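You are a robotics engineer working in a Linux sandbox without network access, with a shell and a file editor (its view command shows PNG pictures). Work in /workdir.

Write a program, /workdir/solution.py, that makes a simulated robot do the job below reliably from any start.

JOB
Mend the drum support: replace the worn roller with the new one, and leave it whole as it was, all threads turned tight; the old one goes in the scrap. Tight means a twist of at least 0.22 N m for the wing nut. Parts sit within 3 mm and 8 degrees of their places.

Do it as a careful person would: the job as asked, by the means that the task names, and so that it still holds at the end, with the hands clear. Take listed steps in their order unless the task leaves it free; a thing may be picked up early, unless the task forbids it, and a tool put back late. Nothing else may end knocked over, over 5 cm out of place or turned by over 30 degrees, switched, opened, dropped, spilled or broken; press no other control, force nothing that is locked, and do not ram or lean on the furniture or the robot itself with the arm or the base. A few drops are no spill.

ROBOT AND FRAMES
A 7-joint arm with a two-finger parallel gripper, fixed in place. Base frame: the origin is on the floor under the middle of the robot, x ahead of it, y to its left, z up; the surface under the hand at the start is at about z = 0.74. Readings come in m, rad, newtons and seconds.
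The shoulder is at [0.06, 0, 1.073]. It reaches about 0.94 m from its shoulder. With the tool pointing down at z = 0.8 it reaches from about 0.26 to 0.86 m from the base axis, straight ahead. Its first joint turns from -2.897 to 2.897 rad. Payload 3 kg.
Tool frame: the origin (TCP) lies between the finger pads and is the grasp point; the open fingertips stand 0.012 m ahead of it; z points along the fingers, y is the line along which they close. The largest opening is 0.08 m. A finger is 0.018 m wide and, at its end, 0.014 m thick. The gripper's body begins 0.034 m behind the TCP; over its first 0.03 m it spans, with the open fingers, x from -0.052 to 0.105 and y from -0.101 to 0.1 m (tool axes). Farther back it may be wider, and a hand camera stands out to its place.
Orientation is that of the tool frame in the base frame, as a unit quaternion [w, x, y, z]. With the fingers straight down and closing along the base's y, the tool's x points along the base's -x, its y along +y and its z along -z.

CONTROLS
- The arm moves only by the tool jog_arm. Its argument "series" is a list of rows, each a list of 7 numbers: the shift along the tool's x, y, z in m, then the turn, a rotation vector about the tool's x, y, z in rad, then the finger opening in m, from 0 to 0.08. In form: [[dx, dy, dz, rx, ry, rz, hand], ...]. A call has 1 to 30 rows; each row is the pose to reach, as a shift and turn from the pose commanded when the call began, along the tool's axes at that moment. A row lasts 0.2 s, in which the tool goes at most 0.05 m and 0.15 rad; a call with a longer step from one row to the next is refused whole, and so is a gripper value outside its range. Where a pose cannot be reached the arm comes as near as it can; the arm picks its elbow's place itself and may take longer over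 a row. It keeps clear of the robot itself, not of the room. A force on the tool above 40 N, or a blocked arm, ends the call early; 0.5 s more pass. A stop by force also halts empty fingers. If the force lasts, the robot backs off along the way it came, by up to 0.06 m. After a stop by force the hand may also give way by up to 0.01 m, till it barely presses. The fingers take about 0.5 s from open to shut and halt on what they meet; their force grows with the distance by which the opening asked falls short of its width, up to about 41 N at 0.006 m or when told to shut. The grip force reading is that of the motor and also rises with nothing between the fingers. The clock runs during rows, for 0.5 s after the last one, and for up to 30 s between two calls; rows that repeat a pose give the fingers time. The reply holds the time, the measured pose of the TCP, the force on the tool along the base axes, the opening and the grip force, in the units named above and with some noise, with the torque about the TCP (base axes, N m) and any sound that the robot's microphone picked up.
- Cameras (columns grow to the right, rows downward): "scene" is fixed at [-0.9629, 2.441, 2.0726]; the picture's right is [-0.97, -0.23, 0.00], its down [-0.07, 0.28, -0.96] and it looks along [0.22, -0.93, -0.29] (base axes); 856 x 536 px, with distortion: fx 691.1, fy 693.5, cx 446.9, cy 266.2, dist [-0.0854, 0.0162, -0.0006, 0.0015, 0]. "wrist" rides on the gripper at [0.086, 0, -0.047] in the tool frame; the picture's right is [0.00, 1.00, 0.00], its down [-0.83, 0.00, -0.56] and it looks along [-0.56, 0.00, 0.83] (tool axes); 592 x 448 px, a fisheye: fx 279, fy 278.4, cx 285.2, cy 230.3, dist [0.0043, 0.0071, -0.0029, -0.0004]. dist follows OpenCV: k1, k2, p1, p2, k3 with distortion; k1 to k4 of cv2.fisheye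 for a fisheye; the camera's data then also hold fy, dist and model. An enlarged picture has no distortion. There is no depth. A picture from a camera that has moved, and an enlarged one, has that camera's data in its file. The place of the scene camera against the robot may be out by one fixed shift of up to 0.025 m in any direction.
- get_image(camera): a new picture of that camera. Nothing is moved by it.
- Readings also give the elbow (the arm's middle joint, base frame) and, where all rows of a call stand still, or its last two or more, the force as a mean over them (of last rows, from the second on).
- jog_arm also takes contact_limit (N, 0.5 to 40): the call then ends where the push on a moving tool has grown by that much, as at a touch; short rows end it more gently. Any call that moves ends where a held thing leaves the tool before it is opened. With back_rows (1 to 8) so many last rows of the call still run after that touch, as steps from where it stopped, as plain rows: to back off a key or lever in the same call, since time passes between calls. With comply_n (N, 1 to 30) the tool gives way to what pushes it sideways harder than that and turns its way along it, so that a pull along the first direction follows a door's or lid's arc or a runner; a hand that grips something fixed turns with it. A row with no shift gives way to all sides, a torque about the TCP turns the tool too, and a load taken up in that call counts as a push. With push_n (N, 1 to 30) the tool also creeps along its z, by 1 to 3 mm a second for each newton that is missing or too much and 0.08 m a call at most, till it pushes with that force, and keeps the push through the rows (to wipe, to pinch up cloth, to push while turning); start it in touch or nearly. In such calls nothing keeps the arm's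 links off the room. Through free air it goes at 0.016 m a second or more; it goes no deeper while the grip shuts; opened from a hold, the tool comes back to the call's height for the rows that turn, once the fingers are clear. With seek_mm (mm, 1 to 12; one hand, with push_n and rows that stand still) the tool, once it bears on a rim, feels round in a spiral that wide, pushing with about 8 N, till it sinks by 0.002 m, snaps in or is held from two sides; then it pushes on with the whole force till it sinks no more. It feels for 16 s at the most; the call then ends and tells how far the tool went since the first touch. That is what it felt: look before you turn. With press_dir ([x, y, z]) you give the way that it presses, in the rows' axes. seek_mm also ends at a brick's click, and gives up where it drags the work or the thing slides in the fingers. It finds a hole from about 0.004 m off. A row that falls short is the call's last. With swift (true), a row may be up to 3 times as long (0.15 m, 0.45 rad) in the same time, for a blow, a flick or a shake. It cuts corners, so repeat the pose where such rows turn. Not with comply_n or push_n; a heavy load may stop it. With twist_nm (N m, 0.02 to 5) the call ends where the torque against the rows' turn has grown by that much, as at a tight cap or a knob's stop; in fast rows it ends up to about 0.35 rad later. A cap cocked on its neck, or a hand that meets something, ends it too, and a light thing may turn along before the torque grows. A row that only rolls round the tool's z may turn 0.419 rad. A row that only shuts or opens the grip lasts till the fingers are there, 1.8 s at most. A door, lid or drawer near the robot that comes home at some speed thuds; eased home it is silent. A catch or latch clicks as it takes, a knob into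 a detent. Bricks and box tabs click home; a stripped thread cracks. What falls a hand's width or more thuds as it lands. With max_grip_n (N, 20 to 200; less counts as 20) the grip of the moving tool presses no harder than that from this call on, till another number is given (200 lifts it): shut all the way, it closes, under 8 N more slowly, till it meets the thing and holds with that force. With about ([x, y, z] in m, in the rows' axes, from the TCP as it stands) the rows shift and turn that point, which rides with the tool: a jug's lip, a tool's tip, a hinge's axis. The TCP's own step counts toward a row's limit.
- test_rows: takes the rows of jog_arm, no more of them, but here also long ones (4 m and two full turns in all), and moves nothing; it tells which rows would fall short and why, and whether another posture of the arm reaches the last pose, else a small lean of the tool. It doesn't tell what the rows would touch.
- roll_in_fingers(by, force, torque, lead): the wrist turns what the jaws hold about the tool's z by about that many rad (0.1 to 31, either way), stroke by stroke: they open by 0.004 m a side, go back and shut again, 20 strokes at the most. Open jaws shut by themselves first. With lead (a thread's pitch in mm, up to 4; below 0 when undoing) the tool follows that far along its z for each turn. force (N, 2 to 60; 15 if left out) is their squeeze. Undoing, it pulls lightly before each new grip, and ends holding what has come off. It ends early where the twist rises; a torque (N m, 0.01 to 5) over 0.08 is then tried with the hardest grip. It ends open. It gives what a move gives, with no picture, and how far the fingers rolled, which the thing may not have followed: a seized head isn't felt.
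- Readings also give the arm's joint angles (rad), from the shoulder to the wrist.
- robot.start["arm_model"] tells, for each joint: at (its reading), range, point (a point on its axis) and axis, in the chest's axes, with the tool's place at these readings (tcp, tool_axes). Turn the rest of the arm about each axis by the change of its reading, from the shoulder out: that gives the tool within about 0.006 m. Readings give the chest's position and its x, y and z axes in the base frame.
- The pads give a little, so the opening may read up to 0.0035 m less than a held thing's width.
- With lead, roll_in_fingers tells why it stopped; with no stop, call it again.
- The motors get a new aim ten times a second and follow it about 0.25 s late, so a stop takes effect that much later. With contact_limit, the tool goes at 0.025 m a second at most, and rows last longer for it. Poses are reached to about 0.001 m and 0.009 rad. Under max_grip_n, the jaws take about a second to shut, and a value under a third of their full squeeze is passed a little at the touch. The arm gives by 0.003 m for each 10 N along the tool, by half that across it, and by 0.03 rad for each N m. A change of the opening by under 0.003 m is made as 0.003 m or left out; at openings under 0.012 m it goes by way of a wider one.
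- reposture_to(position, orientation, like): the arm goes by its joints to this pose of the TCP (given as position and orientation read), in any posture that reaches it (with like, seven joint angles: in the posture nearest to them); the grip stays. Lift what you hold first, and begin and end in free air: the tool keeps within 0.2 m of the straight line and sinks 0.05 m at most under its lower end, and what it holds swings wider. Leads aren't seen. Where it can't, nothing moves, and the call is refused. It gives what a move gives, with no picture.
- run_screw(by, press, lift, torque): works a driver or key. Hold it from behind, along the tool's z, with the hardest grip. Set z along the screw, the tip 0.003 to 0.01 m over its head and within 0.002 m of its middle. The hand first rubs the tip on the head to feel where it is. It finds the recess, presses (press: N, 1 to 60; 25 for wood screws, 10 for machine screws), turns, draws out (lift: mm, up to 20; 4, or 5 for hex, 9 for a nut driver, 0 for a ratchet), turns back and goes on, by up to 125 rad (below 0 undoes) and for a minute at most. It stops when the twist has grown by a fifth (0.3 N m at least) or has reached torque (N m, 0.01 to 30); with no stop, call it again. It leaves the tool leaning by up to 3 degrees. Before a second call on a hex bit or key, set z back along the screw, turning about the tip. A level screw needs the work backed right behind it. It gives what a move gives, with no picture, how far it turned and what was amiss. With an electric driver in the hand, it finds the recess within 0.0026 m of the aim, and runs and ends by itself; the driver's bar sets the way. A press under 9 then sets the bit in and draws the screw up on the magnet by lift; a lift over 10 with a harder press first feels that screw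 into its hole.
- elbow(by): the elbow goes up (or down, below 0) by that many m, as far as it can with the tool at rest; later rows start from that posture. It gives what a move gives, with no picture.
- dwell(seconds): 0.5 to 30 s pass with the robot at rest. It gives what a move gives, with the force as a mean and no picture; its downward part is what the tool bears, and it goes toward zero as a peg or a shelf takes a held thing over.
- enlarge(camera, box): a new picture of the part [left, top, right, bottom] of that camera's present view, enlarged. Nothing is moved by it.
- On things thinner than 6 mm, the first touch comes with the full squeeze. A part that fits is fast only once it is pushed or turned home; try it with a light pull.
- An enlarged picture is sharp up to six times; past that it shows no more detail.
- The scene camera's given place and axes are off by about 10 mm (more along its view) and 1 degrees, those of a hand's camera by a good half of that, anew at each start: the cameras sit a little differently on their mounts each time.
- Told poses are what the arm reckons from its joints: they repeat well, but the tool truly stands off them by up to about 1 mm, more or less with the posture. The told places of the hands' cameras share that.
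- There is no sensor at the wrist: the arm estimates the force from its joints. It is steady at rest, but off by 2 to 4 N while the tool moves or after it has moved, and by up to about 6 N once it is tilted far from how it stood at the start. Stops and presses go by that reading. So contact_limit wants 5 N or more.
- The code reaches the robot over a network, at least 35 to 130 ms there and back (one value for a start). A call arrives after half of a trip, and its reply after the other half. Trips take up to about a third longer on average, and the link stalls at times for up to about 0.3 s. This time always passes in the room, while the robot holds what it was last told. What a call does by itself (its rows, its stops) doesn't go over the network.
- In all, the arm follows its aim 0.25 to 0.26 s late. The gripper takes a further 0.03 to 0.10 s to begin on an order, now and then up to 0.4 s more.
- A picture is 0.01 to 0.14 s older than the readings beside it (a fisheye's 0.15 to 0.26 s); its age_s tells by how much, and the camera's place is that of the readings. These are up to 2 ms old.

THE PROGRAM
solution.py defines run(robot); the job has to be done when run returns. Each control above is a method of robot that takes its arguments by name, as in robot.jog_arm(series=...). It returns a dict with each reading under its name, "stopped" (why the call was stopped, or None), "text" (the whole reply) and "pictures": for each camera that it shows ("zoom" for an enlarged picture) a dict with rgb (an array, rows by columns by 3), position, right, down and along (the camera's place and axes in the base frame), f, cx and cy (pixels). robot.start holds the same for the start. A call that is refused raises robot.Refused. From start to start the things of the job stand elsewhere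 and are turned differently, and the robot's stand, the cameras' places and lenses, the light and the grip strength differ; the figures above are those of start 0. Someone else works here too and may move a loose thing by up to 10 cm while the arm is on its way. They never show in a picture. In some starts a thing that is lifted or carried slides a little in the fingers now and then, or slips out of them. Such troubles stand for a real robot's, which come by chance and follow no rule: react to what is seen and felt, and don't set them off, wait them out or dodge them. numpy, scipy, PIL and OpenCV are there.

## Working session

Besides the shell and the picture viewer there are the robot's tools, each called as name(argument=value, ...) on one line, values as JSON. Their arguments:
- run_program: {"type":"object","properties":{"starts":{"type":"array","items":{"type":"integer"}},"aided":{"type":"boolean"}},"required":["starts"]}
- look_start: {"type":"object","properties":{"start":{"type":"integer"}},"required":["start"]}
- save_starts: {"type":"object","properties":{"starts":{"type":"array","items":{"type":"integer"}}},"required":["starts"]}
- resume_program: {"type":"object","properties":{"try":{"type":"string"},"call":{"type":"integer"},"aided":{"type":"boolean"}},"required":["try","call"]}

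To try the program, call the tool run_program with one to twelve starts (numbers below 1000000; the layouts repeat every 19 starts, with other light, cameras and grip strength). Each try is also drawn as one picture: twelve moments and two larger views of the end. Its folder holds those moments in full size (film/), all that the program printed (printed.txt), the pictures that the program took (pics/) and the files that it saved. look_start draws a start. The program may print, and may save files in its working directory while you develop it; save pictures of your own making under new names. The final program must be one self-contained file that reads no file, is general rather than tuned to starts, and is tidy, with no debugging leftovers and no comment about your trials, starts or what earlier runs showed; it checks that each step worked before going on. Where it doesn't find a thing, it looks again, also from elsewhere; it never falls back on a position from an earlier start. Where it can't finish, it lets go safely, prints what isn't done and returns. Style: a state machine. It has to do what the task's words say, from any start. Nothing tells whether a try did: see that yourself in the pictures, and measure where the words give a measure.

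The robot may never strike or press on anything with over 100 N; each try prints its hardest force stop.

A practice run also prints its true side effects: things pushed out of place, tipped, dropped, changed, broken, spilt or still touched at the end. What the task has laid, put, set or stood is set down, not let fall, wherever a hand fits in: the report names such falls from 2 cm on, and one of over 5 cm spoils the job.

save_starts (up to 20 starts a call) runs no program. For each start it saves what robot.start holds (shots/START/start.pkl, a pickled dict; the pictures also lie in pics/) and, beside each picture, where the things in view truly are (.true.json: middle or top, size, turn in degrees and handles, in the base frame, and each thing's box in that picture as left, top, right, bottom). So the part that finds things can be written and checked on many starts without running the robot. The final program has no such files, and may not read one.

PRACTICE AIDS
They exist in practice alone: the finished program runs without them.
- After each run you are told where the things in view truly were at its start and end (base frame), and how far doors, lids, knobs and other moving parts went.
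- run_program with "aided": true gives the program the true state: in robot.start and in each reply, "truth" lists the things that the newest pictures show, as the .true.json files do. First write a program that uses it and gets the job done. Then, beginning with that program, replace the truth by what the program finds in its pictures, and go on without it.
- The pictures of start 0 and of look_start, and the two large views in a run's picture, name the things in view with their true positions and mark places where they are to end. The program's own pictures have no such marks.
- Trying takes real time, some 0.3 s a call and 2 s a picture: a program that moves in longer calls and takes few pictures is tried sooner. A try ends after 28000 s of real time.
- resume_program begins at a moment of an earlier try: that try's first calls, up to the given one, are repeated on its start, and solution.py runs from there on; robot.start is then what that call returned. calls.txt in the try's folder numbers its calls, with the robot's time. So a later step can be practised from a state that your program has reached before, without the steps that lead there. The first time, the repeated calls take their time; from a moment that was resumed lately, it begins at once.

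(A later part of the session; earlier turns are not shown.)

run_program(starts=[63,65,67,71,83,84,85,86], aided=true)

```text
start 63: the program ran to its end; ended at 913 s after 607 calls; force stops 0; side effects: none; picture: runs/033_start63/film.png
truly, at the start (base frame, m): roller middle [0.66, 0.13, 0.764], turned -90.0 degrees; shaft brace middle [0.685, 0.13, 0.795], turned -90.0 degrees; roller middle [0.494, -0.161, 0.752], turned -90.0 degrees; shaft brace middle [0.685, -0.03, 0.795], turned -90.0 degrees; triangle clip middle [0.663, 0.13, 0.78], turned -90.0 degrees; wing nut middle [0.66, 0.13, 0.805], turned -90.0 degrees; triangle clip middle [0.663, -0.03, 0.78], turned -90.0 degrees; wing nut middle [0.66, -0.03, 0.805], turned -90.0 degrees; worn roller middle [0.66, -0.03, 0.764], turned -90.0 degrees; scrap top [0.66, 0.33, 0.744], turned -90.0 degrees
truly, at the end (base frame, m): roller middle [0.66, 0.13, 0.764], turned -90.0 degrees; shaft brace middle [0.685, 0.13, 0.795], turned -90.0 degrees; roller middle [0.66, -0.03, 0.764], turned -73.0 degrees; shaft brace middle [0.685, -0.031, 0.795], turned -90.0 degrees; triangle clip middle [0.663, 0.13, 0.78], turned -90.0 degrees; wing nut middle [0.66, 0.13, 0.805], turned -90.0 degrees; triangle clip middle [0.663, -0.03, 0.78], turned -90.0 degrees; wing nut middle [0.66, -0.03, 0.805], turned 85.0 degrees; worn roller middle [0.66, 0.33, 0.756], turned -45.0 degrees; scrap top [0.66, 0.33, 0.744], turned -90.0 degrees; scrap tray middle [0.66, 0.33, 0.754], turned -90.0 degrees; drum belt carton middle [1.0, 0.52, 0.785], turned -87.0 degrees; leaflet middle [0.99, 0.076, 0.873], turned -85.0 degrees
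brace: it has slipped out of the fingers
clip: it has slipped out of the fingers
clip: it has slipped out of the fingers
brace: it has slipped out of the fingers
brace: it has slipped out of the fingers
The new roller is fitted and made fast; the worn one is in the scrap tray.
calls 607 pics 100 t 912.8

start 65: the program ran to its end; ended at 1227 s after 769 calls; force stops 0; side effects: none; picture: runs/033_start65/film.png
truly, at the start (base frame, m): roller middle [0.516, 0.559, 0.764], turned -45.0 degrees; shaft brace middle [0.534, 0.576, 0.795], turned -45.0 degrees; roller middle [0.539, 0.311, 0.752], turned 24.0 degrees; shaft brace middle [0.647, 0.463, 0.795], turned -45.0 degrees; triangle clip middle [0.518, 0.561, 0.78], turned -45.0 degrees; wing nut middle [0.516, 0.559, 0.805], turned -45.0 degrees; triangle clip middle [0.631, 0.447, 0.78], turned -45.0 degrees; wing nut middle [0.629, 0.446, 0.805], turned -45.0 degrees; worn roller middle [0.629, 0.446, 0.764], turned -45.0 degrees; scrap top [0.375, 0.7, 0.744], turned -45.0 degrees; scrap tray middle [0.375, 0.7, 0.754], turned -45.0 degrees
truly, at the end (base frame, m): roller middle [0.516, 0.559, 0.764], turned -45.0 degrees; shaft brace middle [0.534, 0.576, 0.795], turned -45.0 degrees; roller middle [0.63, 0.446, 0.764], turned 42.0 degrees; shaft brace middle [0.647, 0.464, 0.795], turned 135.0 degrees; triangle clip middle [0.518, 0.561, 0.78], turned -45.0 degrees; wing nut middle [0.516, 0.559, 0.805], turned -45.0 degrees; triangle clip middle [0.63, 0.443, 0.78], turned -165.0 degrees; wing nut middle [0.629, 0.446, 0.805], turned 136.0 degrees; worn roller middle [0.375, 0.698, 0.756], turned -46.0 degrees; scrap top [0.374, 0.701, 0.744], turned -45.0 degrees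; scrap tray middle [0.374, 0.701, 0.754], turned -45.0 degrees; leaflet middle [0.774, 0.723, 0.873], turned -49.0 degrees
brace: it has slipped out of the fingers
clip: it has slipped out of the fingers
clip: it has slipped out of the fingers
clip: the fingers have not closed on it properly
brace: it has slipped out of the fingers
brace: it has slipped out of the fingers
The new roller is fitted and made fast; the worn one is in the scrap tray.
calls 769 pics 144 t 1227.0

start 67: the program ran to its end; ended at 1111 s after 697 calls; force stops 0; side effects: none; picture: runs/033_start67/film.png
truly, at the start (base frame, m): roller middle [0.66, -0.02, 0.764], turned -90.0 degrees; shaft brace middle [0.685, -0.02, 0.795], turned -90.0 degrees; roller middle [0.467, -0.205, 0.752], turned 132.0 degrees; shaft brace middle [0.685, -0.18, 0.795], turned -90.0 degrees; triangle clip middle [0.663, -0.02, 0.78], turned -90.0 degrees; wing nut middle [0.66, -0.02, 0.805], turned -90.0 degrees; triangle clip middle [0.663, -0.18, 0.78], turned -90.0 degrees; wing nut middle [0.66, -0.18, 0.805], turned -90.0 degrees; worn roller middle [0.66, -0.18, 0.764], turned -90.0 degrees; scrap top [0.66, 0.18, 0.744], turned -90.0 degrees; scrap tray middle [0.66, 0.18, 0.754], turned -90.0 degrees
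truly, at the end (base frame, m): roller middle [0.66, -0.02, 0.764], turned -90.0 degrees; shaft brace middle [0.685, -0.02, 0.795], turned -90.0 degrees; roller middle [0.66, -0.18, 0.764], turned 148.0 degrees; shaft brace middle [0.685, -0.18, 0.795], turned -90.0 degrees; triangle clip middle [0.663, -0.02, 0.78], turned -90.0 degrees; wing nut middle [0.66, -0.02, 0.805], turned -90.0 degrees; triangle clip middle [0.663, -0.18, 0.78], turned -90.0 degrees; wing nut middle [0.66, -0.18, 0.805], turned 88.0 degrees; worn roller middle [0.659, 0.179, 0.756], turned -75.0 degrees; scrap top [0.66, 0.18, 0.744], turned -90.0 degrees; scrap tray middle [0.66, 0.18, 0.754], turned -90.0 degrees; leaflet middle [0.951, -0.083, 0.873], turned -106.0 degrees; drum belt carton middle [1.0, 0.37, 0.785], turned -87.0 degrees
brace: it has slipped out of the fingers
clip: it has slipped out of the fingers
clip: it has slipped out of the fingers
brace: it has slipped out of the fingers
brace: it has slipped out of the fingers
The new roller is fitted and made fast; the worn one is in the scrap tray.
calls 697 pics 115 t 1110.8

start 71: the program ran to its end; ended at 1267 s after 801 calls; force stops 0; side effects: none; picture: runs/033_start71/film.png
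truly, at the start (base frame, m): roller middle [0.516, 0.559, 0.764], turned -45.0 degrees; shaft brace middle [0.534, 0.576, 0.795], turned -45.0 degrees; roller middle [0.374, 0.444, 0.752], turned -37.0 degrees; shaft brace middle [0.647, 0.463, 0.795], turned -45.0 degrees; triangle clip middle [0.518, 0.561, 0.78], turned -45.0 degrees; wing nut middle [0.516, 0.559, 0.805], turned -45.0 degrees; triangle clip middle [0.631, 0.447, 0.78], turned -45.0 degrees; wing nut middle [0.629, 0.446, 0.805], turned -45.0 degrees; worn roller middle [0.629, 0.446, 0.764], turned -45.0 degrees; scrap top [0.375, 0.7, 0.744], turned -45.0 degrees
truly, at the end (base frame, m): roller middle [0.516, 0.559, 0.764], turned -45.0 degrees; shaft brace middle [0.534, 0.576, 0.795], turned -45.0 degrees; roller middle [0.629, 0.446, 0.764], turned -48.0 degrees; shaft brace middle [0.647, 0.463, 0.795], turned 135.0 degrees; triangle clip middle [0.518, 0.561, 0.78], turned -45.0 degrees; wing nut middle [0.516, 0.559, 0.805], turned -33.0 degrees; triangle clip middle [0.63, 0.443, 0.78], turned -166.0 degrees; wing nut middle [0.629, 0.446, 0.805], turned -52.0 degrees; worn roller middle [0.375, 0.699, 0.756], turned -46.0 degrees; scrap top [0.375, 0.701, 0.744], turned -45.0 degrees; scrap tray middle [0.375, 0.701, 0.754], turned -45.0 degrees; leaflet middle [0.755, 0.646, 0.873], turned -44.0 degrees
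brace: it has slipped out of the fingers
brace: it has slipped out of the fingers
clip: it has slipped out of the fingers
worn roller: it has slipped out of the fingers
clip: it has slipped out of the fingers
brace: it has slipped out of the fingers
brace: it has slipped out of the fingers
The new roller is fitted and made fast; the worn one is in the scrap tray.
calls 801 pics 141 t 1266.8

start 83: the program ran to its end; ended at 985 s after 588 calls; force stops 0; side effects: none; picture: runs/033_start83/film.png
truly, at the start (base frame, m): roller middle [0.66, 0.13, 0.764], turned -90.0 degrees; shaft brace middle [0.685, 0.13, 0.795], turned -90.0 degrees; roller middle [0.74, -0.193, 0.752], turned -155.0 degrees; shaft brace middle [0.685, -0.03, 0.795], turned -90.0 degrees; triangle clip middle [0.663, 0.13, 0.78], turned -90.0 degrees; wing nut middle [0.66, 0.13, 0.805], turned -90.0 degrees; triangle clip middle [0.663, -0.03, 0.78], turned -90.0 degrees; wing nut middle [0.66, -0.03, 0.805], turned -90.0 degrees; worn roller middle [0.66, -0.03, 0.764], turned -90.0 degrees; scrap top [0.66, 0.33, 0.744], turned -90.0 degrees
truly, at the end (base frame, m): roller middle [0.66, 0.13, 0.764], turned -90.0 degrees; shaft brace middle [0.685, 0.13, 0.795], turned -90.0 degrees; roller middle [0.66, -0.03, 0.764], turned -146.0 degrees; shaft brace middle [0.509, 0.07, 0.745], turned 66.0 degrees; triangle clip middle [0.663, 0.13, 0.78], turned -90.0 degrees; wing nut middle [0.66, 0.13, 0.805], turned -90.0 degrees; triangle clip middle [0.659, -0.032, 0.78], turned -30.0 degrees; wing nut middle [0.51, -0.024, 0.752], turned 43.0 degrees; worn roller middle [0.66, 0.33, 0.756], turned -45.0 degrees; scrap top [0.661, 0.33, 0.744], turned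 -90.0 degrees; scrap tray middle [0.661, 0.33, 0.754], turned -90.0 degrees
brace: it has slipped out of the fingers
clip: it has slipped out of the fingers
new roller: it has slipped out of the fingers
clip: it has slipped out of the fingers
brace: it has slipped out of the fingers
brace: it has slipped out of the fingers
brace: the fingers have not closed on it properly
Stopped, as there is no room to put the brace down. Not done: fitting the brace; fitting the wing nut; scrapping the worn roller.
calls 588 pics 135 t 984.7

start 84: the program ran to its end; ended at 1448 s after 882 calls; force stops 0; side effects: none; picture: runs/033_start84/film.png
truly, at the start (base frame, m): roller middle [0.516, 0.559, 0.764], turned -45.0 degrees; shaft brace middle [0.534, 0.576, 0.795], turned -45.0 degrees; roller middle [0.539, 0.311, 0.752], turned 24.0 degrees; shaft brace middle [0.647, 0.463, 0.795], turned -45.0 degrees; triangle clip middle [0.518, 0.561, 0.78], turned -45.0 degrees; wing nut middle [0.516, 0.559, 0.805], turned -45.0 degrees; triangle clip middle [0.631, 0.447, 0.78], turned -45.0 degrees; wing nut middle [0.629, 0.446, 0.805], turned -45.0 degrees; worn roller middle [0.629, 0.446, 0.764], turned -45.0 degrees; scrap top [0.375, 0.7, 0.744], turned -45.0 degrees; scrap tray middle [0.375, 0.7, 0.754], turned -45.0 degrees
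truly, at the end (base frame, m): roller middle [0.516, 0.559, 0.764], turned -45.0 degrees; shaft brace middle [0.534, 0.576, 0.795], turned -45.0 degrees; roller middle [0.629, 0.446, 0.764], turned 48.0 degrees; shaft brace middle [0.648, 0.463, 0.795], turned -45.0 degrees; triangle clip middle [0.518, 0.561, 0.78], turned -45.0 degrees; wing nut middle [0.516, 0.559, 0.805], turned -45.0 degrees; triangle clip middle [0.627, 0.446, 0.78], turned -105.0 degrees; wing nut middle [0.629, 0.446, 0.805], turned 134.0 degrees; worn roller middle [0.374, 0.699, 0.756], turned -46.0 degrees; scrap top [0.374, 0.701, 0.744], turned -45.0 degrees; scrap tray middle [0.374, 0.701, 0.754], turned -45.0 degrees; leaflet middle [0.774, 0.723, 0.873], turned -49.0 degrees
brace: it has slipped out of the fingers
clip: it has slipped out of the fingers
clip: it has slipped out of the fingers
brace: it has slipped out of the fingers
brace: it has slipped out of the fingers
The new roller is fitted and made fast; the worn one is in the scrap tray.
calls 882 pics 161 t 1447.6

start 85: the program ran to its end; ended at 959 s after 668 calls; force stops 0; side effects: none; picture: runs/033_start85/film.png
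truly, at the start (base frame, m): roller middle [0.481, 0.523, 0.764], turned -45.0 degrees; shaft brace middle [0.499, 0.541, 0.795], turned -45.0 degrees; roller middle [0.651, 0.249, 0.752], turned 122.0 degrees; shaft brace middle [0.612, 0.428, 0.795], turned -45.0 degrees; triangle clip middle [0.483, 0.525, 0.78], turned -45.0 degrees; wing nut middle [0.481, 0.523, 0.805], turned -45.0 degrees; triangle clip middle [0.596, 0.412, 0.78], turned -45.0 degrees; wing nut middle [0.594, 0.41, 0.805], turned -45.0 degrees; worn roller middle [0.594, 0.41, 0.764], turned -45.0 degrees; scrap top [0.339, 0.665, 0.744], turned -45.0 degrees
truly, at the end (base frame, m): roller middle [0.481, 0.523, 0.764], turned -45.0 degrees; shaft brace middle [0.499, 0.541, 0.795], turned -45.0 degrees; roller middle [0.594, 0.41, 0.764], turned 138.0 degrees; shaft brace middle [0.611, 0.428, 0.795], turned -46.0 degrees; triangle clip middle [0.483, 0.525, 0.78], turned -45.0 degrees; wing nut middle [0.481, 0.523, 0.805], turned -45.0 degrees; triangle clip middle [0.596, 0.412, 0.78], turned -46.0 degrees; wing nut middle [0.594, 0.41, 0.805], turned 126.0 degrees; worn roller middle [0.338, 0.663, 0.756], turned -31.0 degrees; scrap top [0.339, 0.665, 0.744], turned -45.0 degrees; scrap tray middle [0.339, 0.665, 0.754], turned -45.0 degrees; drum belt carton middle [0.445, 1.039, 0.785], turned -42.0 degrees; leaflet middle [0.745, 0.646, 0.873], turned -45.0 degrees
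wing nut: it has slipped out of the fingers
brace: it has slipped out of the fingers
clip: it has slipped out of the fingers
clip: it has slipped out of the fingers
brace: it has slipped out of the fingers
brace: it has slipped out of the fingers
The new roller is fitted and made fast; the worn one is in the scrap tray.
calls 668 pics 101 t 958.8

start 86: the program ran to its end; ended at 1000 s after 594 calls; force stops 0; side effects: none; picture: runs/033_start86/film.png
truly, at the start (base frame, m): roller middle [0.66, -0.02, 0.764], turned -90.0 degrees; shaft brace middle [0.685, -0.02, 0.795], turned -90.0 degrees; roller middle [0.467, -0.205, 0.752], turned 132.0 degrees; shaft brace middle [0.685, -0.18, 0.795], turned -90.0 degrees; triangle clip middle [0.663, -0.02, 0.78], turned -90.0 degrees; wing nut middle [0.66, -0.02, 0.805], turned -90.0 degrees; triangle clip middle [0.662, -0.18, 0.78], turned -90.0 degrees; wing nut middle [0.66, -0.18, 0.805], turned -90.0 degrees; worn roller middle [0.66, -0.18, 0.764], turned -90.0 degrees; scrap top [0.66, 0.18, 0.744], turned -90.0 degrees; scrap tray middle [0.66, 0.18, 0.754], turned -90.0 degrees
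truly, at the end (base frame, m): roller middle [0.66, -0.02, 0.764], turned -90.0 degrees; shaft brace middle [0.685, -0.02, 0.795], turned -90.0 degrees; roller middle [0.66, -0.18, 0.764], turned 147.0 degrees; shaft brace middle [0.499, -0.185, 0.745], turned -121.0 degrees; triangle clip middle [0.663, -0.02, 0.78], turned -90.0 degrees; wing nut middle [0.66, -0.02, 0.805], turned -90.0 degrees; triangle clip middle [0.662, -0.18, 0.78], turned -89.0 degrees; wing nut middle [0.52, -0.12, 0.752], turned -15.0 degrees; worn roller middle [0.66, 0.179, 0.756], turned -75.0 degrees; scrap top [0.66, 0.18, 0.744], turned -90.0 degrees
brace: it has slipped out of the fingers
clip: it has slipped out of the fingers
clip: it has slipped out of the fingers
clip: the arm has met something
clip: it has slipped out of the fingers
brace: it has slipped out of the fingers
brace: it has slipped out of the fingers
brace: the fingers have not closed on it properly
Stopped, as there is no room to put the brace down. Not done: fitting the brace; fitting the wing nut; scrapping the worn roller.
calls 594 pics 124 t 999.5
```

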